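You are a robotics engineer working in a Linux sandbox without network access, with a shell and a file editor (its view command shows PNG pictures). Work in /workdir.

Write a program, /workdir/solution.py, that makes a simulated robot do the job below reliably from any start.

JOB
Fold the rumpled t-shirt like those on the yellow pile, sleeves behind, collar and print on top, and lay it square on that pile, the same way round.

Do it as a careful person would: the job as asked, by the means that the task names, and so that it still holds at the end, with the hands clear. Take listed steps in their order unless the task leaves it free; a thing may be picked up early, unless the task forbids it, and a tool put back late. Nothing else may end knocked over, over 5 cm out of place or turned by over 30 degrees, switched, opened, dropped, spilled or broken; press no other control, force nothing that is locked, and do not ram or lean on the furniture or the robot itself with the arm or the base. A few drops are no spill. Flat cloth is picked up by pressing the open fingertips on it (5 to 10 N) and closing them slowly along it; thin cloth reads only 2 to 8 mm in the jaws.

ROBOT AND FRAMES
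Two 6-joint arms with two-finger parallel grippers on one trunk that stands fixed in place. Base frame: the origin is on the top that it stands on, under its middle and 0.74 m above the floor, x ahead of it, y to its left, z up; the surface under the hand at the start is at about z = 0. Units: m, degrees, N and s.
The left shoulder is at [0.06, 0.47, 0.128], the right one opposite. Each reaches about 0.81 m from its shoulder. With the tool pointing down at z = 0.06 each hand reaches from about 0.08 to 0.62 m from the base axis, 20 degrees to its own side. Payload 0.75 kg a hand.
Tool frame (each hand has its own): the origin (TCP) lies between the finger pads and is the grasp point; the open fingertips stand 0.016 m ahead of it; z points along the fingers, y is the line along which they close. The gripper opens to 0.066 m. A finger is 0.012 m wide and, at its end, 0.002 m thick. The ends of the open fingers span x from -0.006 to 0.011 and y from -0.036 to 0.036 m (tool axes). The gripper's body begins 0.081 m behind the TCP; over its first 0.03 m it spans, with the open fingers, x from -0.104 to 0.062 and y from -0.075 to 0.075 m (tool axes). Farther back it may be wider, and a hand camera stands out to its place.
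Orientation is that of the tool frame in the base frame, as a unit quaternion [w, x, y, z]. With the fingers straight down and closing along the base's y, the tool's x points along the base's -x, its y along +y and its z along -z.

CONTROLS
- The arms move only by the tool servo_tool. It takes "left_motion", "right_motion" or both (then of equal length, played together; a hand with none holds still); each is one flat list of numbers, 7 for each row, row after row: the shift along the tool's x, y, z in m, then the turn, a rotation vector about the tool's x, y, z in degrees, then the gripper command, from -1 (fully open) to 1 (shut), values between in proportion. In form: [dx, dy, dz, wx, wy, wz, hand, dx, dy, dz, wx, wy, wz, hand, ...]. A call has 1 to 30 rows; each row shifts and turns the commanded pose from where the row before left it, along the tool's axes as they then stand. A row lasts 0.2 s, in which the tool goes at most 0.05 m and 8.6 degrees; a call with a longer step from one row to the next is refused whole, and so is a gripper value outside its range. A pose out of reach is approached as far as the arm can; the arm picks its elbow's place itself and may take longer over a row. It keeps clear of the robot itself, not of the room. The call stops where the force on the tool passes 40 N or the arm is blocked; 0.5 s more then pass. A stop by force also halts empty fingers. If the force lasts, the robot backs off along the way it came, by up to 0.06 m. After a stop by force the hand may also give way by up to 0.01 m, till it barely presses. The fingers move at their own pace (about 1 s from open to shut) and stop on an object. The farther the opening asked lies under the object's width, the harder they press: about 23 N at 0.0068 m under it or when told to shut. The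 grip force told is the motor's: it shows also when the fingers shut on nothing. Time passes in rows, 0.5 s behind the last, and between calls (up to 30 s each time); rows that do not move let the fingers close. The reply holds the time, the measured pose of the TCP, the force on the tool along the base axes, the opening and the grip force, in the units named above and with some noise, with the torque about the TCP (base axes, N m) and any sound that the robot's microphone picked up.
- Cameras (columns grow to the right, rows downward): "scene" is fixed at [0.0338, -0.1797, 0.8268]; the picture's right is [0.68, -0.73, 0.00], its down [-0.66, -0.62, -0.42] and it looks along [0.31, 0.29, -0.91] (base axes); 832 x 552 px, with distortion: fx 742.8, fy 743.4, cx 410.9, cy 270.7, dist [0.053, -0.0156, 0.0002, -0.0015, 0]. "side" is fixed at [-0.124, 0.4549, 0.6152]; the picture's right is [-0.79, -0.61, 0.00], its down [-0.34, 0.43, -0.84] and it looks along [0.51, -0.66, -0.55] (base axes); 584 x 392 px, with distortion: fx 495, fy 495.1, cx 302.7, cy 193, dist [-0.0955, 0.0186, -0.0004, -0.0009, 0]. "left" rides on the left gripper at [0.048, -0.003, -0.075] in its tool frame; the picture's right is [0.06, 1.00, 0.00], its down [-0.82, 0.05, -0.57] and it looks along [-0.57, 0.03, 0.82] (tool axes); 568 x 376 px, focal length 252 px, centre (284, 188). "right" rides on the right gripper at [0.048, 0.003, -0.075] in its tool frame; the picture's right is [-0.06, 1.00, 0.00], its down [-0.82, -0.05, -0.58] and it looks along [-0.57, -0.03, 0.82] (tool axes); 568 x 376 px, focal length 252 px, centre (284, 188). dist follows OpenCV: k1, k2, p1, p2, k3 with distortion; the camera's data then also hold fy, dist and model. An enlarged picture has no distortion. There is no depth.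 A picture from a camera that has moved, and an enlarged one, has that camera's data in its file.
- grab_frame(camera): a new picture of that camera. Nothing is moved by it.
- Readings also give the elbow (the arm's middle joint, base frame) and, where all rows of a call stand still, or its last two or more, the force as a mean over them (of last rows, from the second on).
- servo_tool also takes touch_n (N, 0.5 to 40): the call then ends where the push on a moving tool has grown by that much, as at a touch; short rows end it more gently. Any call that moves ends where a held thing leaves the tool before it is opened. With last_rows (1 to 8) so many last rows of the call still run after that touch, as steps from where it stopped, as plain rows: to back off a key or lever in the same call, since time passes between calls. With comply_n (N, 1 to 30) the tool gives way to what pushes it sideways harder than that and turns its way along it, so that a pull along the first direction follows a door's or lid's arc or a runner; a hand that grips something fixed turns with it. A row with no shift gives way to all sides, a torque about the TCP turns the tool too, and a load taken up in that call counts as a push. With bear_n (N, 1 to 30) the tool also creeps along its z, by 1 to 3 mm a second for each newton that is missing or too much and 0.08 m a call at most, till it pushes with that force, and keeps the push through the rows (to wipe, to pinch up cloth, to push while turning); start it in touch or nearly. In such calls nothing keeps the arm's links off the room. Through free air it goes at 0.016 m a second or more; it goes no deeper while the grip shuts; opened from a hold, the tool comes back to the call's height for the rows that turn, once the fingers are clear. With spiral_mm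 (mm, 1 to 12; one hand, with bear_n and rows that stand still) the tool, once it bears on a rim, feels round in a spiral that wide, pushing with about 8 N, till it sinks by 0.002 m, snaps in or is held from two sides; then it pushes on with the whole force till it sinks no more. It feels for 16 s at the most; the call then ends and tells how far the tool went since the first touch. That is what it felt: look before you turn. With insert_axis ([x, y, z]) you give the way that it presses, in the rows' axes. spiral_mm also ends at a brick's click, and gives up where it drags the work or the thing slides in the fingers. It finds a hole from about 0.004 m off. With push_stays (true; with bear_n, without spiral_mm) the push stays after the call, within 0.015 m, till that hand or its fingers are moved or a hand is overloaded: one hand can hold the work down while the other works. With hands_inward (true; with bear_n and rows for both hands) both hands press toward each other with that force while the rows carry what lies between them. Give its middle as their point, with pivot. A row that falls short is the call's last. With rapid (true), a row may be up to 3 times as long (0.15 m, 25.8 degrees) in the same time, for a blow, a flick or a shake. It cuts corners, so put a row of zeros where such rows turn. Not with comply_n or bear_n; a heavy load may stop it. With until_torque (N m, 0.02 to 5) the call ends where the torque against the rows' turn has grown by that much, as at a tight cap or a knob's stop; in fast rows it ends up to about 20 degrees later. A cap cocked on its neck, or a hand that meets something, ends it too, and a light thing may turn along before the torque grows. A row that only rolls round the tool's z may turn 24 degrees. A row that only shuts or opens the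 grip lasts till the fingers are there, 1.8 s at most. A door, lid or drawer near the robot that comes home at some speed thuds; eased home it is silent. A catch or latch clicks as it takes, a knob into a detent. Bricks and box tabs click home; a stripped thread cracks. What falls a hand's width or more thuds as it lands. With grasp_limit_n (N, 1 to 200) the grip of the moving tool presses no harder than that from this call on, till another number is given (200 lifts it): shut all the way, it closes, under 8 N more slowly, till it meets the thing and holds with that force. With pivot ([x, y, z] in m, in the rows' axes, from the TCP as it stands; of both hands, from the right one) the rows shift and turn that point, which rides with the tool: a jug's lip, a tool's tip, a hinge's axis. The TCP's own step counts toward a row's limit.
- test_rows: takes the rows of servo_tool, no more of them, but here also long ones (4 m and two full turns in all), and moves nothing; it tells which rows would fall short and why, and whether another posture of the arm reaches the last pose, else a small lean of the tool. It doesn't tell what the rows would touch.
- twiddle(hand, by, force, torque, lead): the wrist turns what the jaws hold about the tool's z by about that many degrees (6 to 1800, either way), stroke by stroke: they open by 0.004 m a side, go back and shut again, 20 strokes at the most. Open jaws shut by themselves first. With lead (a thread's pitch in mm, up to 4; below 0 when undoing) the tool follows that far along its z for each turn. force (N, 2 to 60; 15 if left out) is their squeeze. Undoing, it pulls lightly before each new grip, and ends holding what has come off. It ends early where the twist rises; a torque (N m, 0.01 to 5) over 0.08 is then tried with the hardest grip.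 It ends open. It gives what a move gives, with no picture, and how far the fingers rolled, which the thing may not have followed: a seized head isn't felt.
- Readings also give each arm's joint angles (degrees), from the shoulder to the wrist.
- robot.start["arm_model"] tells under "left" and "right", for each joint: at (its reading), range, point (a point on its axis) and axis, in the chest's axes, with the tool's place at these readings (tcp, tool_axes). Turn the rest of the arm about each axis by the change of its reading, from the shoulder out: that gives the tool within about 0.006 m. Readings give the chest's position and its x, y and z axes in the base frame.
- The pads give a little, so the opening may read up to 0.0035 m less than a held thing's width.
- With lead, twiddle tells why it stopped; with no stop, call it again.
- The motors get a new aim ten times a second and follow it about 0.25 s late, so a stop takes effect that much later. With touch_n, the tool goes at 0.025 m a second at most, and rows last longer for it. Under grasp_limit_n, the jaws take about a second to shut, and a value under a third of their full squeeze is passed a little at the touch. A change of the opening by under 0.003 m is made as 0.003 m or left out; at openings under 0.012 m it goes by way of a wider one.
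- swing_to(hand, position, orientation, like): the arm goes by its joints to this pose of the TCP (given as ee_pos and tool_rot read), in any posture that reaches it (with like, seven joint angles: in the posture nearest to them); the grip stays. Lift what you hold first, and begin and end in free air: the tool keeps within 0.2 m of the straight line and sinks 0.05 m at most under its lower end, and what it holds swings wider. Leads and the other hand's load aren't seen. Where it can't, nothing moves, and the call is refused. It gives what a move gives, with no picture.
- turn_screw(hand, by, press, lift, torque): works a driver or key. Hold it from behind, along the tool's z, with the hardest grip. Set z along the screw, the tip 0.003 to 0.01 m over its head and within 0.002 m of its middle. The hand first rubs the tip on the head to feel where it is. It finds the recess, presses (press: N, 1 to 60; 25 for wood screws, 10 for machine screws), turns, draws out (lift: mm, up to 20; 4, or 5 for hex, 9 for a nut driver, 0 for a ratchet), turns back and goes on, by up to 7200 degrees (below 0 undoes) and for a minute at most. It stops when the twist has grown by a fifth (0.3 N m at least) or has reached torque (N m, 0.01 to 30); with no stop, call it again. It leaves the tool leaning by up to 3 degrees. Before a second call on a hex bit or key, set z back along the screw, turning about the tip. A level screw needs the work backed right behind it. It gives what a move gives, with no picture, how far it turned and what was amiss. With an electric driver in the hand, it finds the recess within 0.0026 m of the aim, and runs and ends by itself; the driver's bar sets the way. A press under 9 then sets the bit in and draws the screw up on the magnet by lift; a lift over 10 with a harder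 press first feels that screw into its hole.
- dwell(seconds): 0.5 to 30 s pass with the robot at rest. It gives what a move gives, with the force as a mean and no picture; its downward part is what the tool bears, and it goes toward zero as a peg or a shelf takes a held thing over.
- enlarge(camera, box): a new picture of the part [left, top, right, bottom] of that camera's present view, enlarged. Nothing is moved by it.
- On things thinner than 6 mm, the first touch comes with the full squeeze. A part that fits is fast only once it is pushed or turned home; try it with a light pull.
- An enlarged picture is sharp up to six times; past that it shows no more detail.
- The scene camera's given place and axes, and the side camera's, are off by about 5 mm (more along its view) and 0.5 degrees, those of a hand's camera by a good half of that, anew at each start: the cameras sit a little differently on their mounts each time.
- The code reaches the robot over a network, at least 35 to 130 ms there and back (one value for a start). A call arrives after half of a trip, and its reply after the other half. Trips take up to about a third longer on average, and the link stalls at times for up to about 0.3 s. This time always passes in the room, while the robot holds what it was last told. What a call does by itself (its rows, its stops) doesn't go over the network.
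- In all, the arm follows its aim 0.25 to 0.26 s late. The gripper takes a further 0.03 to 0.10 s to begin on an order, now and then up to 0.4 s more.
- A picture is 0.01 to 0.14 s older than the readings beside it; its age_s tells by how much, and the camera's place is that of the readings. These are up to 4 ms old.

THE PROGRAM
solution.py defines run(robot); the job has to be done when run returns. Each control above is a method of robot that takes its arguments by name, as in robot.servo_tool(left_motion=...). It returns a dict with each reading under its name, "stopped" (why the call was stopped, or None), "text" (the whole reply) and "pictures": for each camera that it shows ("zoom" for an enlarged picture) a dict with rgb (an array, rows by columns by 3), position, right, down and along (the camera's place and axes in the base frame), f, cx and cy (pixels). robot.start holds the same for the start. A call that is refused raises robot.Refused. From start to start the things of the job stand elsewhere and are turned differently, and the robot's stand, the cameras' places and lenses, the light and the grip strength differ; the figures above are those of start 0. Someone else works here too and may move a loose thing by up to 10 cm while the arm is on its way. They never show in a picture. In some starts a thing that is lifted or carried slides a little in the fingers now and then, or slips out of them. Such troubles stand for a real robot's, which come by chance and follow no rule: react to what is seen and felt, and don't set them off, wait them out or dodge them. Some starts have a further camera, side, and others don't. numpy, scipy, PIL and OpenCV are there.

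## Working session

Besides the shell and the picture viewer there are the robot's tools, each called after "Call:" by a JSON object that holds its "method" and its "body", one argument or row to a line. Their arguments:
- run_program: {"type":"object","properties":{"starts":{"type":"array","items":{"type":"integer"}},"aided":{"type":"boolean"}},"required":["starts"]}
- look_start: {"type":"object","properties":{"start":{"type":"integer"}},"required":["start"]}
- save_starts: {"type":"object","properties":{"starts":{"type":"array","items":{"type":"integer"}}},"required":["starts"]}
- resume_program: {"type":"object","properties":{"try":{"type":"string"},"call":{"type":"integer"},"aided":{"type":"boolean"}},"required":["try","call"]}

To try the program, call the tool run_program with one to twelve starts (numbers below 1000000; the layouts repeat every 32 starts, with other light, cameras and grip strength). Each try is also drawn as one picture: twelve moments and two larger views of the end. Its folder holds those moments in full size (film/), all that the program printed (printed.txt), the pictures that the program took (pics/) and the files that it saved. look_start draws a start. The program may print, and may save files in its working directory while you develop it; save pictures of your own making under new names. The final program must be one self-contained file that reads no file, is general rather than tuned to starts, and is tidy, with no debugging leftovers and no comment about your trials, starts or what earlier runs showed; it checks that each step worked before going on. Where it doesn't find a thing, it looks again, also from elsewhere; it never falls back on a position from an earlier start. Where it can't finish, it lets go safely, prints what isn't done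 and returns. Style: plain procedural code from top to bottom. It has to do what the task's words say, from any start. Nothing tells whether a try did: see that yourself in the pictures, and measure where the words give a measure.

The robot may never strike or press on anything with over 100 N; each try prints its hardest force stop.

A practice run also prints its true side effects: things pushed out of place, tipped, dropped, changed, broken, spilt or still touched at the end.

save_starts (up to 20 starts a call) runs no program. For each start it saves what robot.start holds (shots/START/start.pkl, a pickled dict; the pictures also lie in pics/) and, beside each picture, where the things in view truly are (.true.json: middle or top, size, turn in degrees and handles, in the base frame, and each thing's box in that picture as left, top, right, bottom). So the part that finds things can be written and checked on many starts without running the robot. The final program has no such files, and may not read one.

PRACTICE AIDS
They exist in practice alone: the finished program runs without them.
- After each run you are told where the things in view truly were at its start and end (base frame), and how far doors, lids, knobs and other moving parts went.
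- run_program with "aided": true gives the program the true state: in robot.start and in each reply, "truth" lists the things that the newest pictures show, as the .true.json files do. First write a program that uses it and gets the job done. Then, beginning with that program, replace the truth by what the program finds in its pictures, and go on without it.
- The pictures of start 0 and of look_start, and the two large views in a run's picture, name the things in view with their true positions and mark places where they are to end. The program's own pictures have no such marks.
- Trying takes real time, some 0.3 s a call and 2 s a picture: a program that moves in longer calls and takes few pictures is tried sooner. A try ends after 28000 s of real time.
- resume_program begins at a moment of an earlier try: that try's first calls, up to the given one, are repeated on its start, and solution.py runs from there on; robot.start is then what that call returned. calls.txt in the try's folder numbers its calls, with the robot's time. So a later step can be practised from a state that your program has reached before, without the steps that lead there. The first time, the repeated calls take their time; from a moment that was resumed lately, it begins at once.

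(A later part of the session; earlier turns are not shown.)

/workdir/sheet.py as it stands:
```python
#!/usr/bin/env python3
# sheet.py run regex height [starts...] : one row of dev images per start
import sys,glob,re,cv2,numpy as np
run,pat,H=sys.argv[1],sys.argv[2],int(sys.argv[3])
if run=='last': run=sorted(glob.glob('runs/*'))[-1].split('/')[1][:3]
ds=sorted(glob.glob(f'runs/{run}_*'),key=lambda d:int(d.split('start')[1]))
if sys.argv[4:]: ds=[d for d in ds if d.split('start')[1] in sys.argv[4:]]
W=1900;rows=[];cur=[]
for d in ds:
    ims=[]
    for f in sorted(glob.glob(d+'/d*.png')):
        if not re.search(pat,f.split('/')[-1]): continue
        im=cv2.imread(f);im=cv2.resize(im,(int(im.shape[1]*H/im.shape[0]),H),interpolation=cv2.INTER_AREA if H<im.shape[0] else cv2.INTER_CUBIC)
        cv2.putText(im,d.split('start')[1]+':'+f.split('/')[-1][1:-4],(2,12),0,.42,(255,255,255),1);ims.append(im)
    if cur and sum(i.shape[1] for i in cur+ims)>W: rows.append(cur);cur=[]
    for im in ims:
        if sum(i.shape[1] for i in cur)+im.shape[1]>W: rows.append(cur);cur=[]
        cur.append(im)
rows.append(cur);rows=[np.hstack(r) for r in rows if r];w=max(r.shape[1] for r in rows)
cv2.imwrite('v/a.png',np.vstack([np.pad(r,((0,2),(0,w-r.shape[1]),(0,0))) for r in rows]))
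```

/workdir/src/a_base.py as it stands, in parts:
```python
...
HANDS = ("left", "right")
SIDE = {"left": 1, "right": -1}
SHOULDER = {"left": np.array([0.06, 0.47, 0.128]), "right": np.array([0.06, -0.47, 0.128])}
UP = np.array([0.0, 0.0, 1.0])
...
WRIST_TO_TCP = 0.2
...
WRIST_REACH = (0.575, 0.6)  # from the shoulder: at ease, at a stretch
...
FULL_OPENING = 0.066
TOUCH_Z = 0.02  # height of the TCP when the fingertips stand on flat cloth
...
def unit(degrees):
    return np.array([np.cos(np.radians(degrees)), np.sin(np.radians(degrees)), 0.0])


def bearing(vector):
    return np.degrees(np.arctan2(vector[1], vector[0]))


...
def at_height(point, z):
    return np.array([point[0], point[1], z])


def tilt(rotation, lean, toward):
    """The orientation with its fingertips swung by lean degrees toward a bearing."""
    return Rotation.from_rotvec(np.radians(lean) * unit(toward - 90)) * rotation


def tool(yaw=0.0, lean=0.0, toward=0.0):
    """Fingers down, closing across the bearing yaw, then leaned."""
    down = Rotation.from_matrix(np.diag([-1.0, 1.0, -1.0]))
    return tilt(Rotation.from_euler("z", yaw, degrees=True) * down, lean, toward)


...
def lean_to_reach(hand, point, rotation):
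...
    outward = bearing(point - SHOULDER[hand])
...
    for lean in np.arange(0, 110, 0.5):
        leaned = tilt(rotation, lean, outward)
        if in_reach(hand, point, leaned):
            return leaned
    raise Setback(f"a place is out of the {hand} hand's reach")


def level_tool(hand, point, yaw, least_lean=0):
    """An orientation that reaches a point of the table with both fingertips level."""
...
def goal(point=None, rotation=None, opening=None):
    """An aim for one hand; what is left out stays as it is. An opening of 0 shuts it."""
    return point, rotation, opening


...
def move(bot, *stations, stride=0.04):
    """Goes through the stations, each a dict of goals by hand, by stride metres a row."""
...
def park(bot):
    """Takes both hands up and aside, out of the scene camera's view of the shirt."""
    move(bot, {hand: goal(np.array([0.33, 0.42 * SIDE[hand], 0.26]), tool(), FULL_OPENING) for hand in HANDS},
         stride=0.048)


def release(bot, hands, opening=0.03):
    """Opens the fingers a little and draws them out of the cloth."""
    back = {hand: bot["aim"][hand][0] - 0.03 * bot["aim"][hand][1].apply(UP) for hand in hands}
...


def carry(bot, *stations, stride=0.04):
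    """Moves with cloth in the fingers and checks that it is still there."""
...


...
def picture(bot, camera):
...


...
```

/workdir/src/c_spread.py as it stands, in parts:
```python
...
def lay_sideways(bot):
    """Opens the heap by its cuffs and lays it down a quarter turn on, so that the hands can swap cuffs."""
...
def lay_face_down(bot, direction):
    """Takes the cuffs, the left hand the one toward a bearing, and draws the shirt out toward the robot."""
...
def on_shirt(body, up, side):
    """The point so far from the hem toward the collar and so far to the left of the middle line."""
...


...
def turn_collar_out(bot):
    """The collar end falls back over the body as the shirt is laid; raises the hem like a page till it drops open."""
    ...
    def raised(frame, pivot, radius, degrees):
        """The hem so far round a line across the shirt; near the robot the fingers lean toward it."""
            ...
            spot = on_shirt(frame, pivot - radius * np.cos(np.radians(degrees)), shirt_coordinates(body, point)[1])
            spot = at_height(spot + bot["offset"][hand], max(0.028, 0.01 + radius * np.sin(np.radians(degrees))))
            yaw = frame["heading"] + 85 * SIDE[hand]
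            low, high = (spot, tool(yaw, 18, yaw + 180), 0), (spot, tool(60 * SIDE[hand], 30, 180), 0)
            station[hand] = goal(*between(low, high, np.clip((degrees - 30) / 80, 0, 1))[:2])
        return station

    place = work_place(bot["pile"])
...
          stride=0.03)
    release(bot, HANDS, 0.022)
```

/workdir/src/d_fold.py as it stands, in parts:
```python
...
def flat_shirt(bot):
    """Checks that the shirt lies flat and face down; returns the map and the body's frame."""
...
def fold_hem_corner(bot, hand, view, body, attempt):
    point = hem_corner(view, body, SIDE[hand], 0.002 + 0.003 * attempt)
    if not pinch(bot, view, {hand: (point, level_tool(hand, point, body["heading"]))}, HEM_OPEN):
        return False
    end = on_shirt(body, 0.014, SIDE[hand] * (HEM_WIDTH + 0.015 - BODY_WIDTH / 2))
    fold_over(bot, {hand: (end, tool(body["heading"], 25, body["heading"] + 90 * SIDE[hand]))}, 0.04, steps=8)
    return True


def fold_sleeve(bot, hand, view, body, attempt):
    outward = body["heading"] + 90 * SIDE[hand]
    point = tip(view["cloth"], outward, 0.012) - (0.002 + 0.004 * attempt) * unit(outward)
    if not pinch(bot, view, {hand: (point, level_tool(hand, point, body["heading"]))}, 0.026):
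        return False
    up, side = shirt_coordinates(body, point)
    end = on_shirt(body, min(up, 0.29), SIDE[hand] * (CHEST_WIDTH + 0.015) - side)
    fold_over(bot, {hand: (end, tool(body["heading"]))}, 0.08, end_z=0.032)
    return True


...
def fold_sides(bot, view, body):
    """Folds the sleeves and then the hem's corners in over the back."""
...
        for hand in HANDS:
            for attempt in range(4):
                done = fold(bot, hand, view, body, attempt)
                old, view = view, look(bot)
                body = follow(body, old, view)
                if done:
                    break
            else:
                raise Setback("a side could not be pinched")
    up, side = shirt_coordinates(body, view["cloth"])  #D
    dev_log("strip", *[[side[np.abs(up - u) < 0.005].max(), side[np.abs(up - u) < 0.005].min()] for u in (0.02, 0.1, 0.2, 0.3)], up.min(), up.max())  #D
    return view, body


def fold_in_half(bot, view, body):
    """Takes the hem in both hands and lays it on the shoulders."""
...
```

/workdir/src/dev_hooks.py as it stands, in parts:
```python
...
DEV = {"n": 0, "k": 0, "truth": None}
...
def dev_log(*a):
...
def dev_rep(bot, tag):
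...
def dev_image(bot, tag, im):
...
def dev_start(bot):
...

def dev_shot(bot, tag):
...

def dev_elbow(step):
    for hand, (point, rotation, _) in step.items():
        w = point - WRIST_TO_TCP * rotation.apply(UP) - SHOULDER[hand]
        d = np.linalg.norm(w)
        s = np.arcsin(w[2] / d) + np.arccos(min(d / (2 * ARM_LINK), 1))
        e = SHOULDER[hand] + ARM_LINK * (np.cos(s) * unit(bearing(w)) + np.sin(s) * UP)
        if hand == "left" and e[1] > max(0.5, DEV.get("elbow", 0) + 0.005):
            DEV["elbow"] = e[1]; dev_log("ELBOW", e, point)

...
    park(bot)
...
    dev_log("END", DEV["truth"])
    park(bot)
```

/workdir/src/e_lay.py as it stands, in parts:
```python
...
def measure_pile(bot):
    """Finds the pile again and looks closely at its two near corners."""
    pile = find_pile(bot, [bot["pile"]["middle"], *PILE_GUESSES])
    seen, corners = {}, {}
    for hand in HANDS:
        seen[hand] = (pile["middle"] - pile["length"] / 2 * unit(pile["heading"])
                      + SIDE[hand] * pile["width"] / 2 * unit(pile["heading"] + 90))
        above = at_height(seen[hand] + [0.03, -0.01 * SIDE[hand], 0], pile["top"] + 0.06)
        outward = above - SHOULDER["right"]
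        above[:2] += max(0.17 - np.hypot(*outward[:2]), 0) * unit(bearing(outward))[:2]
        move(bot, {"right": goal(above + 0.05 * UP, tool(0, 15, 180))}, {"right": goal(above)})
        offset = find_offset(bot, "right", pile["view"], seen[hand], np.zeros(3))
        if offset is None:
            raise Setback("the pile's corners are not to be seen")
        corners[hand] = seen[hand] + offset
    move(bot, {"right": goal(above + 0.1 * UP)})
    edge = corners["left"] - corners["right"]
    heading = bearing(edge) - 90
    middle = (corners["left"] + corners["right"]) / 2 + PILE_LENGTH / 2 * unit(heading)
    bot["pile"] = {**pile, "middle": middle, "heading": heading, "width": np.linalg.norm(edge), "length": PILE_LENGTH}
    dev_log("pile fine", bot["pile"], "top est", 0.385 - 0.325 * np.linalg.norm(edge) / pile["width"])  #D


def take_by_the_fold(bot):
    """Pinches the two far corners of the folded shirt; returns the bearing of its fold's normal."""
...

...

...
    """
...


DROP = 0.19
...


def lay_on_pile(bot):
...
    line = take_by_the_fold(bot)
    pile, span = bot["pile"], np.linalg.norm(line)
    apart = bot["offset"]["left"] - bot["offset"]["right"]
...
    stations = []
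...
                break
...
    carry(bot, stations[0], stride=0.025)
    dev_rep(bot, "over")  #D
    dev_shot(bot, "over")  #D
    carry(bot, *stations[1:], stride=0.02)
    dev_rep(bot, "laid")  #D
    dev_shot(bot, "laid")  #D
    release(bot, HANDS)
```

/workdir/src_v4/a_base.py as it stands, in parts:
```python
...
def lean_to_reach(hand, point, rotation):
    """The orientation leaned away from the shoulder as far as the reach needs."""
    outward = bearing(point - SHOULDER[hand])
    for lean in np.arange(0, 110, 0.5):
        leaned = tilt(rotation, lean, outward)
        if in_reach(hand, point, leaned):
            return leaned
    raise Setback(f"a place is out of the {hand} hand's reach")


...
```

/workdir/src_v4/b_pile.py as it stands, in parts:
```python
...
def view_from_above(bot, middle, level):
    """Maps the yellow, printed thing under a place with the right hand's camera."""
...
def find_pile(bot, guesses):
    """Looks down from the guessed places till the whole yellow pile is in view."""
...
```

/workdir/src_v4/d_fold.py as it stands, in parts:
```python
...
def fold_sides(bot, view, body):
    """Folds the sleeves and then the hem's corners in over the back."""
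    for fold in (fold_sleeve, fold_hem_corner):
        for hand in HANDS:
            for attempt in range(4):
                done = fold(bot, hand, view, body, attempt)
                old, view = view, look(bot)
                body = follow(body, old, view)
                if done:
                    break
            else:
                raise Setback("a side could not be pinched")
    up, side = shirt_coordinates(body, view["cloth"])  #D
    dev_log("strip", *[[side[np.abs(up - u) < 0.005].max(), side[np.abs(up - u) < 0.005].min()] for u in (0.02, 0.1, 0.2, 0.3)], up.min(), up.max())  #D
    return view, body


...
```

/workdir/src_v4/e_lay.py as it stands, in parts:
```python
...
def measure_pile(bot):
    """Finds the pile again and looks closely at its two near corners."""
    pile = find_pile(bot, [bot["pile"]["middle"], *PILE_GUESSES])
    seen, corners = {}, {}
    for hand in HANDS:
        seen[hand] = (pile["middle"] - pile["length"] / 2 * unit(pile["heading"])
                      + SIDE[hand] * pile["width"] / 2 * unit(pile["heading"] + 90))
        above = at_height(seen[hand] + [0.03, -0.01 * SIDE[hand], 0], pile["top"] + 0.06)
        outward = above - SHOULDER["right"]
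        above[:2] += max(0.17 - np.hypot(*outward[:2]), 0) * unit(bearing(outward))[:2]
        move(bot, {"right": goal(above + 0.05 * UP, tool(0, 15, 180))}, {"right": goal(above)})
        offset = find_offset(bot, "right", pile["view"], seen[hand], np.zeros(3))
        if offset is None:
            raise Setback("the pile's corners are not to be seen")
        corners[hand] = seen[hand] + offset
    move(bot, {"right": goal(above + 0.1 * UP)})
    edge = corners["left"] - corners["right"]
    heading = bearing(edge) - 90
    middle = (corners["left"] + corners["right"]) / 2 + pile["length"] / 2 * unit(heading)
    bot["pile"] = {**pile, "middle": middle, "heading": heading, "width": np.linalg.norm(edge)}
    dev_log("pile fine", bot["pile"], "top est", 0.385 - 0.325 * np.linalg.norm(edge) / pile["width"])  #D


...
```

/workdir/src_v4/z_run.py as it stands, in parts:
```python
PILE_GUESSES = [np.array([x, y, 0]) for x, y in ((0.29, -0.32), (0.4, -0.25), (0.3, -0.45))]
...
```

View /workdir/v/a.png

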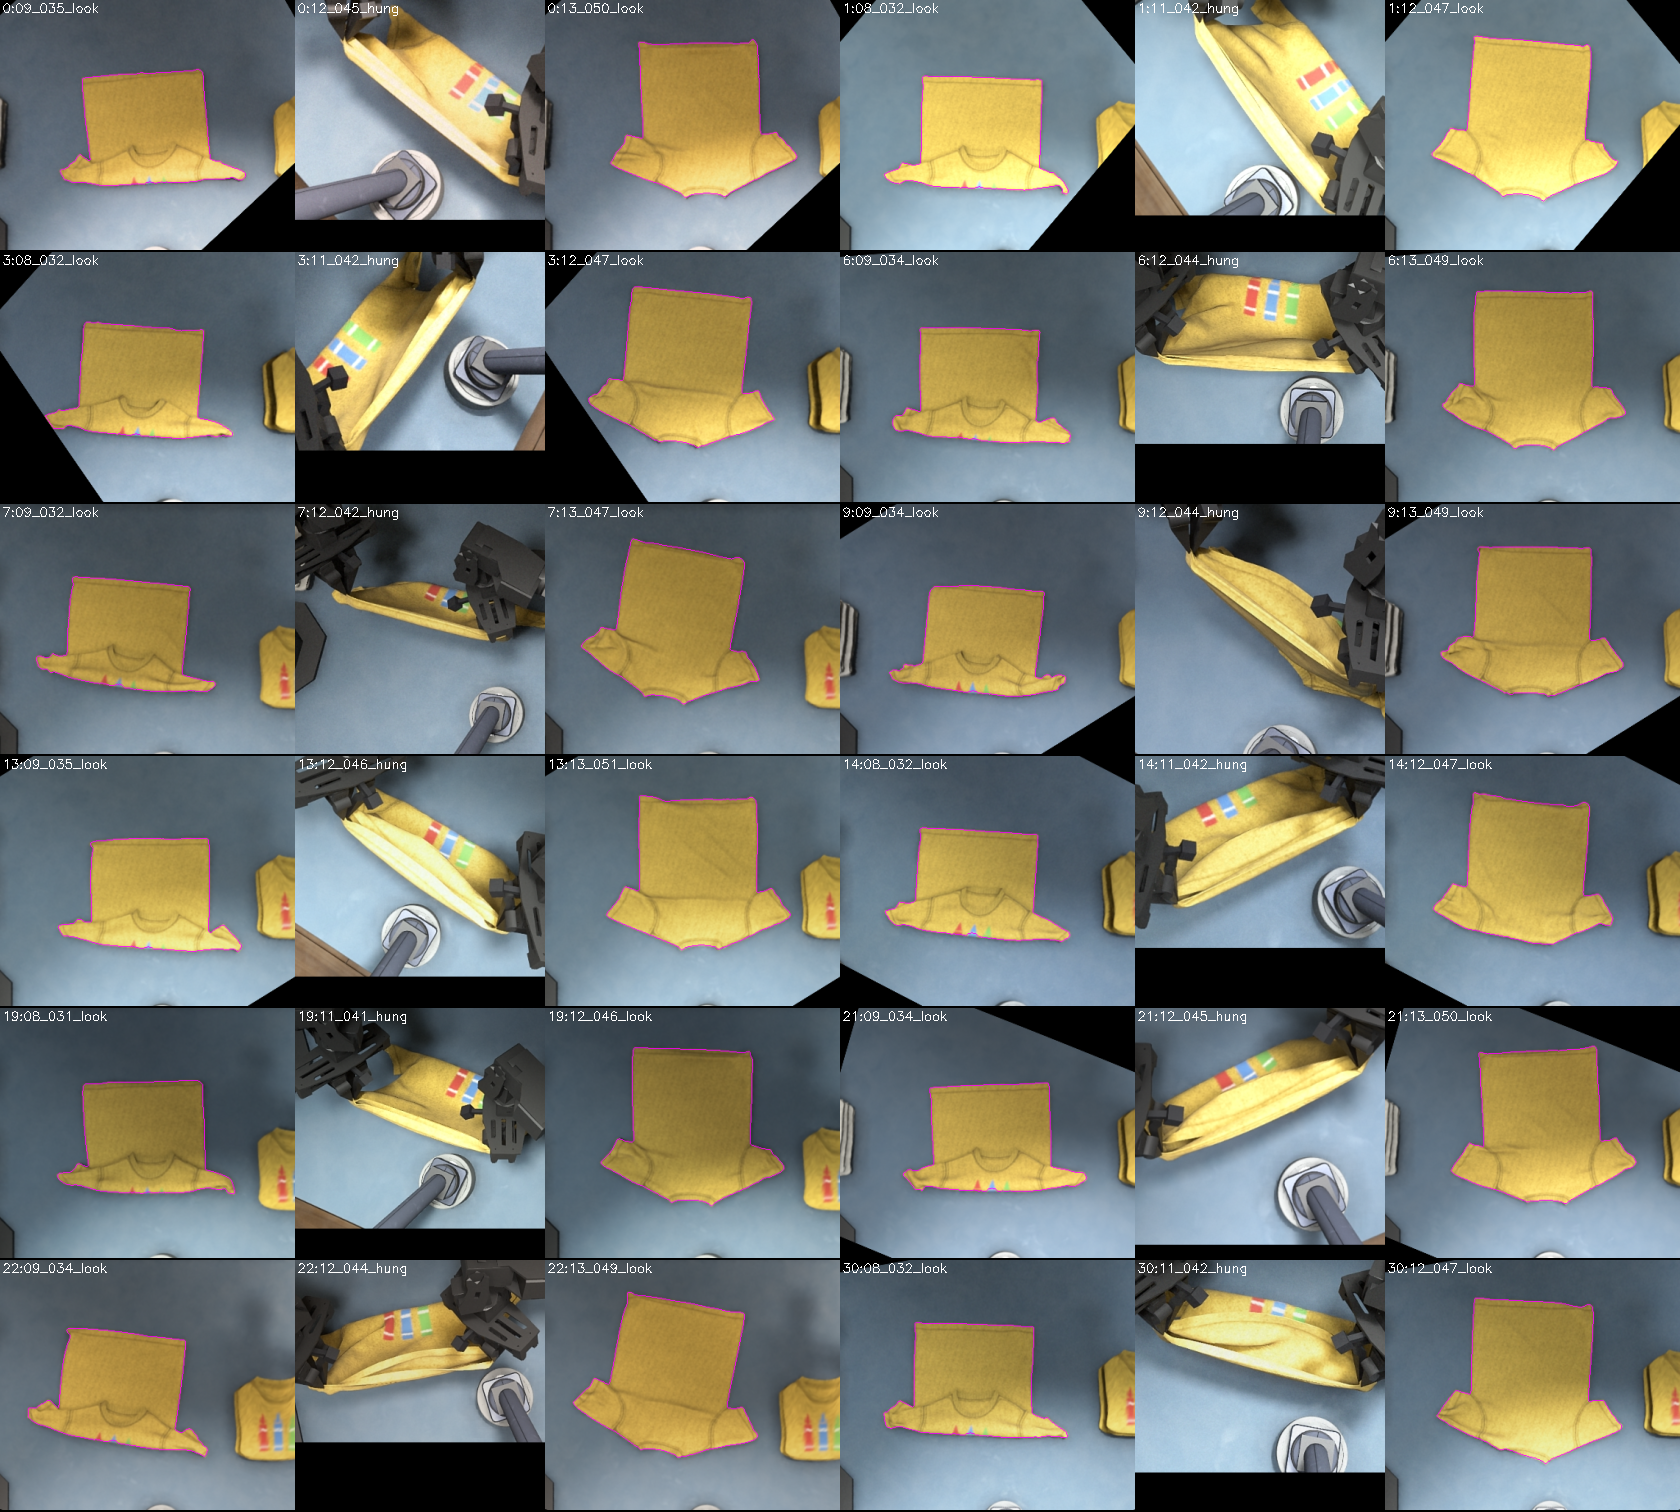

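```bash
cd /workdir; python3 - <<'E'
s=open('src/c_spread.py').read()
s=s.replace('''    carry(bot, *[raised(body, crease, crease - np.interp(degrees, (60, TOP), (0.01, SLACK)), degrees) for degrees in np.linspace(15, TOP, 6)])
    dev_shot(bot, "hung")  #D
    carry(bot, *[raised(body, crease, crease - 0.015, degrees) for degrees in (90, 70)],
          *[raised(place, pivot, crease, degrees) for pivot, degrees in ((crease + 0.03, 50), (crease + 0.01, 25), (crease, 0))],
          stride=0.03)
''','''    carry(bot, *[raised(body, crease, crease - 0.012, degrees) for degrees in np.linspace(15, 113, 6)])
    carry(bot, *[raised(body, crease, crease - 0.012, degrees) for degrees in (90, 70)],
          *[raised(place, crease + lag, crease, degrees) for lag, degrees in ((0.035, 50), (0.015, 25), (0.005, 0))],
          stride=0.03)
''')
open('src/c_spread.py','w').write(s)

s=open('src/a_base.py').read()
s=s.replace('''    """The orientation leaned away from the shoulder as far as the reach needs."""
    outward = bearing(point - SHOULDER[hand])
''','''    """The orientation leaned away from the shoulder, or toward it, as far as the reach needs."""
    outward = bearing(point - SHOULDER[hand])
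    room = (point - WRIST_TO_TCP * rotation.apply(UP) - SHOULDER[hand]) @ unit(outward) - WRIST_NEAREST
    if room < 0:
        return tilt(rotation, np.degrees(room / WRIST_TO_TCP), outward)
''').replace("FULL_OPENING = 0.066","WRIST_NEAREST = 0.17\nFULL_OPENING = 0.066")
open('src/a_base.py','w').write(s)

s=open('src/d_fold.py').read()
s=s.replace("level_tool(hand, point, body[\"heading\"]))}, 0.026):\n        return False\n    end = on_shirt(body, 0.014","level_tool(hand, point, body[\"heading\"]))}, HEM_OPEN):\n        return False\n    end = on_shirt(body, 0.014")
s=s.replace("for fold in (fold_sleeve, fold_hem_corner):","for fold in (fold_sleeve, fold_hem_corner)[::ORDER]:")
open('src/d_fold.py','w').write(s)

s=open('src/e_lay.py').read()
i=s.index('def lay_on_pile')
s=s[:i]+'''def draped(pile, span, hanging, skew):
    """Where the two grips are while so much of the folded shirt still hangs over its place on the pile.

    With a skew it rises from the pile along a slanted line, which brings both grips toward the left arm.
    """
    foot = pile["middle"] + (pile["length"] / 2 - 0.005 - max(DROP - hanging, 0)) * unit(pile["heading"])
    line = unit(pile["heading"] + 90 + skew)
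    rise = np.radians(np.interp(hanging, (0.03, 0.1, DROP), (45, 68, 90)))
    upward = np.sin(rise) * UP - np.cos(rise) * unit(pile["heading"] + skew)
    sine, cosine = np.sin(np.radians(skew)), np.cos(np.radians(skew))
    middle = at_height(foot, pile["top"] + 0.005) + hanging * (sine * line + cosine * upward)
    return {hand: middle + SIDE[hand] * span / 2 * (cosine * line - sine * upward) for hand in HANDS}


DROP = 0.19


def lay_on_pile(bot):
    """Lifts the folded shirt by its fold and drapes it onto the pile from the far edge, print up."""
    line = take_by_the_fold(bot)
    pile, span = bot["pile"], np.linalg.norm(line)
    apart = bot["offset"]["left"] - bot["offset"]["right"]
    heading = bearing(line) - 90
    carry(bot, *[{hand: goal(at_height(bot["aim"][hand][0], z) - back * unit(heading)) for hand in HANDS}
                 for back, z in ((0.005, 0.08), (0.04, 0.16), (0.06, 0.24), (0.04, 0.29))], stride=0.025)
    stations = []
    for hanging in (DROP + 0.025, DROP, 0.16, 0.13, 0.1, 0.07, 0.035):
        for skew in np.arange(0, 30, 0.5):
            grips = draped(pile, span, hanging, skew)
            grips["left"] = grips["left"] + apart
            if np.linalg.norm(grips["left"] - SHOULDER["left"]) < 0.792:
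                break
        dev_log("station", grips, skew)  #D
        yaw = pile["heading"] + skew - 90
        stations.append({"left": goal(grips["left"], tool(yaw, 45, bearing(grips["left"] - SHOULDER["left"]))),
                         "right": goal(grips["right"], tool(yaw, 10, yaw + 180))})
    carry(bot, stations[0], stride=0.025)
    dev_rep(bot, "over")  #D
    dev_shot(bot, "over")  #D
    carry(bot, *stations[1:], stride=0.02)
    dev_rep(bot, "laid")  #D
    dev_shot(bot, "laid")  #D
    release(bot, HANDS)


'''
s=s.replace('''"heading": heading, "width": np.linalg.norm(edge)}''','''"heading": heading, "width": np.linalg.norm(edge), "length": PILE_LENGTH}''').replace('''/ 2 + pile["length"] / 2 * unit(heading)''','''/ 2 + PILE_LENGTH / 2 * unit(heading)''')
s=s.replace("DROP = 0.19","DROP = 0.19\nPILE_LENGTH = 0.197")
open('src/e_lay.py','w').write(s)
s=open('src/dev_hooks.py').read()
s=s.replace("max(0.49, DEV","max(0.5, DEV")
s+='''
def dev_end(bot):
    park(bot)
    p = bot["pile"]
    view_from_above(bot, p["view"]["cloth"].mean(0), 0.075)
    move(bot, {"right": goal(np.array([p["middle"][0] - 0.02, p["middle"][1] + 0.2, 0.2]), tool(-90, 25, -90))})
    cam = picture(bot, "right")
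    dev_image(bot, "fromleft", cam["rgb"][:260, 100:468][::-1, ::-1])
    dev_log("END", DEV["truth"])
    park(bot)
'''
open('src/dev_hooks.py','w').write(s)
E
cat > src/exp5.txt <<'E'

def work(bot):
    global ORDER, HEM_OPEN
    ORDER, HEM_OPEN = ((-1, 0.026), (-1, 0.034), (1, 0.036))[{0:0,1:0,22:0,7:1,9:1,13:1,14:2,30:2,6:2}[dev_start(bot)]]
    bot["pile"] = find_pile(bot, PILE_GUESSES)
    lay_sideways(bot)
    lay_face_down(bot, 0)
    turn_collar_out(bot)
    view, body = flat_shirt(bot)
    view, body = fold_sides(bot, view, body)
    fold_in_half(bot, view, body)
    park(bot)
    measure_pile(bot)
    lay_on_pile(bot)
    dev_end(bot)
E
./mk.sh exp5.txt
```

```text
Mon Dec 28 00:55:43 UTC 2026
```

Call:
{"method": "run_program", "body": {
  "starts": [0,1,22,7,9,13,14,30,6],
  "aided": true
}}

```text
start 0: the program ran to its end; ended at 219 s after 139 calls; force stops 0; side effects: none; picture: runs/037_start0/film.png
truly, at the start (base frame, m): yellow t-shirt middle [0.362, 0.06, 0.023], its own corners (two of the hem, then the upper outer ends) [[0.44, 0.106, 0.002], [0.356, 0.14, 0.015], [0.282, 0.127, 0.011], [0.426, -0.026, 0.001]], the middle of its top edge [0.249, 0.06, 0.015], 24% lying open; folded yellow t-shirt middle [0.303, -0.365, 0.051], turned -90.0 degrees; folded white t-shirt middle [0.323, 0.457, 0.071], turned -91.0 degrees; folded white t-shirt middle [0.324, 0.454, 0.05], turned -90.0 degrees; folded yellow t-shirt middle [0.303, -0.371, 0.03], turned -89.0 degrees; folded white t-shirt middle [0.322, 0.449, 0.03], turned -89.0 degrees; folded yellow t-shirt middle [0.308, -0.366, 0.01], turned -91.0 degrees; folded white t-shirt middle [0.328, 0.455, 0.01], turned -91.0 degrees
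truly, at the end (base frame, m): yellow t-shirt middle [0.263, -0.379, 0.075], its own corners (two of the hem, then the upper outer ends) [[0.283, -0.311, 0.063], [0.346, -0.449, 0.064], [0.313, -0.357, 0.074], [0.277, -0.401, 0.071]], the middle of its top edge [0.371, -0.367, 0.063], 30% lying open; folded white t-shirt middle [0.323, 0.457, 0.071], turned -91.0 degrees; folded white t-shirt middle [0.324, 0.454, 0.05], turned -90.0 degrees; folded yellow t-shirt middle [0.303, -0.365, 0.051], turned -90.0 degrees; folded yellow t-shirt middle [0.303, -0.372, 0.03], turned -89.0 degrees; folded white t-shirt middle [0.322, 0.449, 0.03], turned -89.0 degrees; folded yellow t-shirt middle [0.308, -0.366, 0.01], turned -92.0 degrees; folded white t-shirt middle [0.328, 0.455, 0.01], turned -91.0 degrees; caddy cross wall middle [0.455, -0.763, 0.037], turned 0.0 degrees; marker plate middle [0.335, -0.79, 0.008], turned -90.0 degrees

start 1: the program ran to its end; ended at 261 s after 175 calls; force stops 0; side effects: none; picture: runs/037_start1/film.png
truly, at the start (base frame, m): yellow t-shirt middle [0.313, 0.096, 0.023], its own corners (two of the hem, then the upper outer ends) [[0.404, 0.09, 0.002], [0.353, 0.166, 0.015], [0.285, 0.197, 0.011], [0.318, -0.011, 0.001]], the middle of its top edge [0.22, 0.159, 0.015], 24% lying open; folded yellow t-shirt middle [0.303, -0.315, 0.051], turned -90.0 degrees; folded yellow t-shirt middle [0.303, -0.321, 0.03], turned -89.0 degrees; folded white t-shirt middle [0.323, 0.507, 0.071], turned -91.0 degrees; folded yellow t-shirt middle [0.308, -0.316, 0.01], turned -91.0 degrees; folded white t-shirt middle [0.324, 0.504, 0.05], turned -90.0 degrees; folded white t-shirt middle [0.322, 0.499,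 0.03], turned -89.0 degrees; folded white t-shirt middle [0.328, 0.505, 0.01], turned -91.0 degrees
truly, at the end (base frame, m): yellow t-shirt middle [0.304, -0.332, 0.069], its own corners (two of the hem, then the upper outer ends) [[0.352, -0.25, 0.062], [0.312, -0.428, 0.025], [0.335, -0.321, 0.064], [0.39, -0.271, 0.062]], the middle of its top edge [0.41, -0.373, 0.035], 33% lying open; folded white t-shirt middle [0.323, 0.507, 0.071], turned -91.0 degrees; folded white t-shirt middle [0.324, 0.504, 0.05], turned -90.0 degrees; folded yellow t-shirt middle [0.299, -0.313, 0.051], turned -92.0 degrees; folded yellow t-shirt middle [0.302, -0.321, 0.03], turned -89.0 degrees; folded white t-shirt middle [0.322, 0.499, 0.03], turned -89.0 degrees; folded yellow t-shirt middle [0.308, -0.315, 0.01], turned -91.0 degrees; folded white t-shirt middle [0.328, 0.505, 0.01], turned -91.0 degrees; caddy cross wall middle [0.455, -0.713, 0.037], turned 0.0 degrees; marker plate middle [0.335, -0.74, 0.008], turned -90.0 degrees; caddy cross wall middle [0.455, -0.751, 0.037], turned 0.0 degrees; pink memo block middle [0.245, -0.78, 0.039], turned -90.0 degrees; cross wall holder middle [0.455, -0.77, 0.008], turned -90.0 degrees

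start 22: the program ran to its end; ended at 207 s after 134 calls; force stops 0; side effects: none; picture: runs/037_start22/film.png
truly, at the start (base frame, m): yellow t-shirt middle [0.291, 0.158, 0.023], its own corners (two of the hem, then the upper outer ends) [[0.364, 0.212, 0.002], [0.276, 0.238, 0.015], [0.204, 0.217, 0.011], [0.364, 0.079, 0.001]], the middle of its top edge [0.179, 0.146, 0.015], 24% lying open; caddy cross wall middle [0.405, -0.663, 0.037], turned 0.0 degrees; caddy cross wall middle [0.405, -0.701, 0.037], turned 0.0 degrees; folded yellow t-shirt middle [0.253, -0.265, 0.051], turned -90.0 degrees; folded yellow t-shirt middle [0.253, -0.271, 0.03], turned -89.0 degrees; folded yellow t-shirt middle [0.258, -0.266, 0.01], turned -91.0 degrees; marker plate middle [0.285, -0.69, 0.008], turned -90.0 degrees; cross wall holder middle [0.405, -0.72, 0.008], turned -90.0 degrees; folded white t-shirt middle [0.273, 0.557, 0.071], turned -91.0 degrees; folded white t-shirt middle [0.274, 0.554, 0.05], turned -90.0 degrees; folded white t-shirt middle [0.272, 0.549, 0.03], turned -89.0 degrees; folded white t-shirt middle [0.278, 0.555, 0.01], turned -91.0 degrees
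truly, at the end (base frame, m): yellow t-shirt middle [0.243, -0.284, 0.073], its own corners (two of the hem, then the upper outer ends) [[0.299, -0.198, 0.063], [0.26, -0.368, 0.018], [0.282, -0.268, 0.066], [0.286, -0.278, 0.085]], the middle of its top edge [0.332, -0.301, 0.063], 31% lying open; folded white t-shirt middle [0.273, 0.557, 0.071], turned -91.0 degrees; folded white t-shirt middle [0.274, 0.554, 0.05], turned -90.0 degrees; folded yellow t-shirt middle [0.253, -0.265, 0.051], turned -90.0 degrees; folded white t-shirt middle [0.272, 0.549, 0.03], turned -89.0 degrees; folded yellow t-shirt middle [0.253, -0.271, 0.03], turned -89.0 degrees; folded white t-shirt middle [0.278, 0.555, 0.01], turned -91.0 degrees; folded yellow t-shirt middle [0.258, -0.266, 0.01], turned -91.0 degrees; caddy cross wall middle [0.405, -0.663, 0.037], turned 0.0 degrees; caddy cross wall middle [0.405, -0.701, 0.037], turned 0.0 degrees; marker plate middle [0.285, -0.69, 0.008], turned -90.0 degrees; cross wall holder middle [0.405, -0.72, 0.008], turned -90.0 degrees; pink memo block middle [0.195, -0.73, 0.039], turned -90.0 degrees

start 7: the program ran to its end; ended at 209 s after 140 calls; force stops 0; side effects: none; picture: runs/037_start7/film.png
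truly, at the start (base frame, m): yellow t-shirt middle [0.313, 0.035, 0.023], its own corners (two of the hem, then the upper outer ends) [[0.403, 0.046, 0.002], [0.339, 0.111, 0.015], [0.266, 0.128, 0.011], [0.338, -0.07, 0.001]], the middle of its top edge [0.21, 0.079, 0.015], 24% lying open; folded white t-shirt middle [0.273, 0.507, 0.071], turned -91.0 degrees; folded yellow t-shirt middle [0.253, -0.315, 0.051], turned -90.0 degrees; folded white t-shirt middle [0.274, 0.504, 0.05], turned -90.0 degrees; folded yellow t-shirt middle [0.253, -0.321, 0.03], turned -89.0 degrees; folded white t-shirt middle [0.272, 0.499, 0.03], turned -89.0 degrees; folded yellow t-shirt middle [0.258, -0.316, 0.01], turned -91.0 degrees; caddy cross wall middle [0.405, -0.713, 0.037], turned 0.0 degrees; folded white t-shirt middle [0.278, 0.505, 0.01], turned -91.0 degrees; caddy cross wall middle [0.405, -0.751, 0.037], turned 0.0 degrees; marker plate middle [0.285, -0.74, 0.008], turned -90.0 degrees; cross wall holder middle [0.405, -0.77, 0.008], turned -90.0 degrees; pink memo block middle [0.195, -0.78, 0.039], turned -90.0 degrees
truly, at the end (base frame, m): yellow t-shirt middle [0.212, -0.316, 0.074], its own corners (two of the hem, then the upper outer ends) [[0.262, -0.229, 0.038], [0.26, -0.368, 0.068], [0.241, -0.311, 0.083], [0.208, -0.33, 0.081]], the middle of its top edge [0.318, -0.321, 0.063], 31% lying open; folded white t-shirt middle [0.273, 0.507, 0.071], turned -91.0 degrees; folded white t-shirt middle [0.274, 0.504, 0.05], turned -90.0 degrees; folded yellow t-shirt middle [0.253, -0.315, 0.051], turned -90.0 degrees; folded white t-shirt middle [0.272, 0.499, 0.03], turned -89.0 degrees; folded yellow t-shirt middle [0.253, -0.321, 0.03], turned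 -89.0 degrees; folded white t-shirt middle [0.278, 0.505, 0.01], turned -91.0 degrees; folded yellow t-shirt middle [0.258, -0.316, 0.01], turned -91.0 degrees; caddy cross wall middle [0.405, -0.713, 0.037], turned 0.0 degrees; caddy cross wall middle [0.405, -0.751, 0.037], turned 0.0 degrees; marker plate middle [0.285, -0.74, 0.008], turned -90.0 degrees; cross wall holder middle [0.405, -0.77, 0.008], turned -90.0 degrees; pink memo block middle [0.195, -0.78, 0.039], turned -90.0 degrees

start 9: the program ran to its end; ended at 213 s after 134 calls; force stops 0; side effects: none; picture: runs/037_start9/film.png
truly, at the start (base frame, m): yellow t-shirt middle [0.292, 0.055, 0.023], its own corners (two of the hem, then the upper outer ends) [[0.383, 0.062, 0.002], [0.322, 0.13, 0.015], [0.25, 0.151, 0.011], [0.312, -0.05, 0.001]], the middle of its top edge [0.191, 0.104, 0.015], 24% lying open; folded yellow t-shirt middle [0.303, -0.365, 0.051], turned -90.0 degrees; folded yellow t-shirt middle [0.303, -0.371, 0.03], turned -89.0 degrees; folded white t-shirt middle [0.323, 0.457, 0.071], turned -91.0 degrees; folded yellow t-shirt middle [0.308, -0.366, 0.01], turned -91.0 degrees; folded white t-shirt middle [0.324, 0.454, 0.05], turned -90.0 degrees; folded white t-shirt middle [0.322, 0.449, 0.03], turned -89.0 degrees; folded white t-shirt middle [0.328, 0.455, 0.01], turned -91.0 degrees
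truly, at the end (base frame, m): yellow t-shirt middle [0.275, -0.363, 0.076], its own corners (two of the hem, then the upper outer ends) [[0.341, -0.287, 0.066], [0.342, -0.429, 0.062], [0.281, -0.376, 0.066], [0.274, -0.385, 0.082]], the middle of its top edge [0.385, -0.368, 0.063], 31% lying open; folded white t-shirt middle [0.323, 0.457, 0.071], turned -91.0 degrees; folded white t-shirt middle [0.324, 0.454, 0.05], turned -90.0 degrees; folded yellow t-shirt middle [0.303, -0.365, 0.051], turned -90.0 degrees; folded white t-shirt middle [0.322, 0.449, 0.03], turned -89.0 degrees; folded yellow t-shirt middle [0.303, -0.371, 0.03], turned -89.0 degrees; folded white t-shirt middle [0.328, 0.455, 0.01], turned -91.0 degrees; folded yellow t-shirt middle [0.308, -0.366, 0.01], turned -91.0 degrees; caddy cross wall middle [0.455, -0.763, 0.037], turned 0.0 degrees; marker plate middle [0.335, -0.79, 0.008], turned -90.0 degrees

start 13: the program ran to its end; ended at 243 s after 184 calls; force stops 0; side effects: none; picture: runs/037_start13/film.png
truly, at the start (base frame, m): yellow t-shirt middle [0.321, 0.117, 0.023], its own corners (two of the hem, then the upper outer ends) [[0.394, 0.172, 0.002], [0.306, 0.197, 0.015], [0.234, 0.175, 0.011], [0.394, 0.039, 0.001]], the middle of its top edge [0.209, 0.105, 0.015], 24% lying open; folded white t-shirt middle [0.323, 0.507, 0.071], turned -91.0 degrees; folded white t-shirt middle [0.323, 0.504, 0.05], turned -90.0 degrees; folded white t-shirt middle [0.322, 0.499, 0.03], turned -89.0 degrees; folded yellow t-shirt middle [0.303, -0.315, 0.051], turned -90.0 degrees; folded white t-shirt middle [0.327, 0.506, 0.01], turned -91.0 degrees; folded yellow t-shirt middle [0.303, -0.321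, 0.03], turned -89.0 degrees; folded yellow t-shirt middle [0.308, -0.315, 0.01], turned -91.0 degrees
truly, at the end (base frame, m): yellow t-shirt middle [0.3, 0.024, 0.012], its own corners (two of the hem, then the upper outer ends) [[0.225, 0.074, 0.007], [0.193, -0.031, 0.006], [0.307, 0.023, 0.018], [0.318, 0.002, 0.016]], the middle of its top edge [0.198, 0.032, 0.002], 31% lying open; folded yellow t-shirt middle [0.299, -0.325, 0.051], turned -92.0 degrees; folded yellow t-shirt middle [0.307, -0.32, 0.01], turned -92.0 degrees; folded yellow t-shirt middle [0.302, -0.325, 0.03], turned -90.0 degrees; folded white t-shirt middle [0.322, 0.499, 0.03], turned -89.0 degrees; folded white t-shirt middle [0.323, 0.504, 0.05], turned -90.0 degrees; folded white t-shirt middle [0.323, 0.507, 0.071], turned -91.0 degrees; folded white t-shirt middle [0.327, 0.506, 0.01], turned -91.0 degrees
Setback('the folded shirt could not be pinched') lay_on_pile

start 14: the program ran to its end; ended at 277 s after 182 calls; force stops 0; side effects: none; picture: runs/037_start14/film.png
truly, at the start (base frame, m): yellow t-shirt middle [0.321, 0.13, 0.023], its own corners (two of the hem, then the upper outer ends) [[0.412, 0.133, 0.002], [0.353, 0.204, 0.015], [0.282, 0.227, 0.011], [0.336, 0.024, 0.001]], the middle of its top edge [0.221, 0.183, 0.015], 24% lying open; folded white t-shirt middle [0.323, 0.507, 0.071], turned -91.0 degrees; folded white t-shirt middle [0.324, 0.504, 0.05], turned -90.0 degrees; folded white t-shirt middle [0.322, 0.499, 0.03], turned -89.0 degrees; folded white t-shirt middle [0.328, 0.505, 0.01], turned -91.0 degrees; folded yellow t-shirt middle [0.303, -0.315, 0.051], turned -90.0 degrees; folded yellow t-shirt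 middle [0.303, -0.321, 0.03], turned -89.0 degrees; folded yellow t-shirt middle [0.308, -0.316, 0.01], turned -91.0 degrees
truly, at the end (base frame, m): yellow t-shirt middle [0.276, -0.322, 0.076], its own corners (two of the hem, then the upper outer ends) [[0.349, -0.242, 0.066], [0.306, -0.416, 0.026], [0.336, -0.306, 0.067], [0.323, -0.344, 0.085]], the middle of its top edge [0.381, -0.323, 0.063], 28% lying open; folded white t-shirt middle [0.323, 0.507, 0.071], turned -91.0 degrees; folded yellow t-shirt middle [0.303, -0.315, 0.051], turned -90.0 degrees; folded white t-shirt middle [0.324, 0.504, 0.05], turned -90.0 degrees; folded yellow t-shirt middle [0.303, -0.321, 0.03], turned -89.0 degrees; folded white t-shirt middle [0.322, 0.499, 0.03], turned -89.0 degrees; folded yellow t-shirt middle [0.308, -0.316, 0.01], turned -91.0 degrees; folded white t-shirt middle [0.328, 0.505, 0.01], turned -91.0 degrees; caddy cross wall middle [0.455, -0.713, 0.037], turned 0.0 degrees; marker plate middle [0.335, -0.74, 0.008], turned -90.0 degrees; caddy cross wall middle [0.455, -0.751, 0.037], turned 0.0 degrees; pink memo block middle [0.245, -0.78, 0.039], turned -90.0 degrees; cross wall holder middle [0.455, -0.77, 0.008], turned -90.0 degrees

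start 30: the program ran to its end; ended at 211 s after 132 calls; force stops 0; side effects: none; picture: runs/037_start30/film.png
truly, at the start (base frame, m): yellow t-shirt middle [0.333, 0.052, 0.023], its own corners (two of the hem, then the upper outer ends) [[0.423, 0.056, 0.002], [0.365, 0.126, 0.015], [0.293, 0.149, 0.011], [0.349, -0.054, 0.001]], the middle of its top edge [0.233, 0.104, 0.015], 24% lying open; folded yellow t-shirt middle [0.303, -0.315, 0.051], turned -90.0 degrees; folded yellow t-shirt middle [0.303, -0.321, 0.03], turned -89.0 degrees; folded white t-shirt middle [0.323, 0.507, 0.071], turned -91.0 degrees; folded yellow t-shirt middle [0.308, -0.316, 0.01], turned -91.0 degrees; folded white t-shirt middle [0.324, 0.504, 0.05], turned -90.0 degrees; folded white t-shirt middle [0.322, 0.499, 0.03], turned -89.0 degrees; folded white t-shirt middle [0.328, 0.505, 0.01], turned -91.0 degrees
truly, at the end (base frame, m): yellow t-shirt middle [0.28, -0.341, 0.071], its own corners (two of the hem, then the upper outer ends) [[0.338, -0.274, 0.065], [0.332, -0.428, 0.025], [0.331, -0.311, 0.063], [0.324, -0.36, 0.072]], the middle of its top edge [0.395, -0.348, 0.062], 30% lying open; folded white t-shirt middle [0.323, 0.507, 0.071], turned -91.0 degrees; folded white t-shirt middle [0.324, 0.504, 0.05], turned -90.0 degrees; folded yellow t-shirt middle [0.301, -0.312, 0.051], turned -90.0 degrees; folded white t-shirt middle [0.322, 0.499, 0.03], turned -89.0 degrees; folded yellow t-shirt middle [0.302, -0.321, 0.03], turned -89.0 degrees; folded white t-shirt middle [0.328, 0.505, 0.01], turned -91.0 degrees; folded yellow t-shirt middle [0.307, -0.315, 0.01], turned -92.0 degrees; caddy cross wall middle [0.455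, -0.713, 0.037], turned 0.0 degrees; marker plate middle [0.335, -0.74, 0.008], turned -90.0 degrees; caddy cross wall middle [0.455, -0.751, 0.037], turned 0.0 degrees; pink memo block middle [0.245, -0.78, 0.039], turned -90.0 degrees; cross wall holder middle [0.455, -0.77, 0.008], turned -90.0 degrees

start 6: the program ran to its end; ended at 209 s after 136 calls; force stops 0; side effects: none; picture: runs/037_start6/film.png
truly, at the start (base frame, m): yellow t-shirt middle [0.313, 0.099, 0.023], its own corners (two of the hem, then the upper outer ends) [[0.398, 0.133, 0.002], [0.319, 0.18, 0.015], [0.244, 0.177, 0.011], [0.364, 0.005, 0.001]], the middle of its top edge [0.202, 0.115, 0.015], 24% lying open; folded white t-shirt middle [0.323, 0.457, 0.071], turned -91.0 degrees; folded white t-shirt middle [0.324, 0.454, 0.05], turned -90.0 degrees; folded yellow t-shirt middle [0.303, -0.365, 0.051], turned -90.0 degrees; folded white t-shirt middle [0.322, 0.449, 0.03], turned -89.0 degrees; folded yellow t-shirt middle [0.303, -0.371, 0.03], turned -89.0 degrees; folded yellow t-shirt middle [0.308, -0.366, 0.01], turned -91.0 degrees; folded white t-shirt middle [0.328, 0.455, 0.01], turned -91.0 degrees
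truly, at the end (base frame, m): yellow t-shirt middle [0.296, -0.365, 0.076], its own corners (two of the hem, then the upper outer ends) [[0.345, -0.256, 0.041], [0.329, -0.442, 0.066], [0.329, -0.328, 0.074], [0.334, -0.38, 0.085]], the middle of its top edge [0.41, -0.37, 0.053], 32% lying open; folded white t-shirt middle [0.323, 0.457, 0.071], turned -91.0 degrees; folded white t-shirt middle [0.324, 0.454, 0.05], turned -90.0 degrees; folded yellow t-shirt middle [0.303, -0.365, 0.051], turned -89.0 degrees; folded yellow t-shirt middle [0.302, -0.371, 0.03], turned -88.0 degrees; folded white t-shirt middle [0.322, 0.449, 0.03], turned -89.0 degrees; folded yellow t-shirt middle [0.308, -0.366, 0.01], turned -91.0 degrees; folded white t-shirt middle [0.328, 0.455, 0.01], turned -91.0 degrees; caddy cross wall middle [0.455, -0.763, 0.037], turned 0.0 degrees; marker plate middle [0.335, -0.79, 0.008], turned -90.0 degrees
```

```bash
cd /workdir; ./sheet.py last 'd(1[0-9]|[2-9][0-9]).*(look)' 200; grep -E "strip|STOP|ELBOW|packet" runs/037*/log.txt | cut -c10-180
```

```text
start0/log.txt:#96 strip [0.0795 -0.0888] [0.0893 -0.0988] [0.0915 -0.1007] [0.0798 -0.0885] -0.0064 0.3796
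start0/log.txt:#118 packet {middle=[0.272, 0.025, 0.0] heading=0.0000 length=0.2000 width=0.1980} 0.0000
start1/log.txt:#93 strip [0.0846 -0.0955] [0.1034 -0.0910] [0.0967 -0.0842] [0.0872 -0.0756] -0.0112 0.3587
start1/log.txt:#116 packet {middle=[0.2936, 0.0762, 0.0] heading=-11.8421 length=0.1878 width=0.2126} -11.5934
start1/log.txt:#128 packet {middle=[0.2968, 0.072, 0.0] heading=-8.5836 length=0.1919 width=0.1987} -11.5739
start1/log.txt:#141 packet {middle=[0.298, 0.0741, 0.0] heading=-10.0080 length=0.1929 width=0.1994} -12.3300
start1/log.txt:#154 packet {middle=[0.2955, 0.0781, 0.0] heading=-10.8403 length=0.1958 width=0.1991} -11.6271
start13/log.txt:#96 strip [0.0669 -0.0935] [0.0977 -0.1047] [0.0931 -0.1112] [0.0826 -0.0977] -0.0077 0.3699
start13/log.txt:#135 packet {middle=[0.2766, 0.0273, 0.0] heading=-2.7927 length=0.1925 width=0.2170} -1.9088
start13/log.txt:#148 packet {middle=[0.2786, 0.0247, 0.0] heading=-4.6355 length=0.1941 width=0.2110} -2.2907
start13/log.txt:#161 packet {middle=[0.2793, 0.0272, 0.0] heading=-4.9697 length=0.1947 width=0.2150} -2.1879
start13/log.txt:#173 packet {middle=[0.2798, 0.0307, 0.0] heading=-4.7636 length=0.1955 width=0.2146} -0.1430
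start14/log.txt:#40 ELBOW [0.0417, 0.5005, 0.4329] [0.0995, 0.2374, 0.2479]
start14/log.txt:#112 strip [0.0829 -0.0692] [0.0896 -0.0886] [0.0879 -0.0803] [0.0922 -0.0699] -0.0052 0.3653
start14/log.txt:#160 packet {middle=[0.2737, 0.0683, 0.0] heading=-6.7098 length=0.1931 width=0.1887} -3.8114
start22/log.txt:#41 ELBOW [0.0337, 0.5035, 0.432] [0.1231, 0.2625, 0.2424]
start22/log.txt:#91 strip [0.0838 -0.1112] [0.0988 -0.1064] [0.0915 -0.1017] [0.0873 -0.0836] -0.0119 0.3692
start22/log.txt:#113 packet {middle=[0.2861, 0.0929, 0.0] heading=-8.6156 length=0.1918 width=0.2032} -13.5907
start30/log.txt:#89 strip [0.0572 -0.0830] [0.0751 -0.0870] [0.0848 -0.0853] [0.0843 -0.0819] -0.0102 0.3837
start30/log.txt:#111 packet {middle=[0.26, 0.052, 0.0] heading=0.0000 length=0.2040 width=0.1760} 0.0000
start6/log.txt:#91 strip [0.0691 -0.0882] [0.0780 -0.0872] [0.0887 -0.0846] [0.0888 -0.0799] -0.0043 0.3840
start6/log.txt:#113 packet {middle=[0.2913, 0.0228, 0.0] heading=4.8645 length=0.2052 width=0.1927} 5.7147
start7/log.txt:#97 strip [0.0800 -0.0902] [0.0939 -0.0865] [0.0921 -0.0868] [0.0836 -0.0839] -0.0137 0.3739
start7/log.txt:#118 packet {middle=[0.281, 0.1055, 0.0] heading=-12.9946 length=0.1971 width=0.1880} -18.0869
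start9/log.txt:#91 strip [0.0763 -0.0758] [0.0993 -0.0848] [0.0964 -0.0897] [0.0876 -0.0885] -0.0036 0.3726
start9/log.txt:#113 packet {middle=[0.278, 0.041, 0.0] heading=0.0000 length=0.1960 width=0.2100} 0.0000
```

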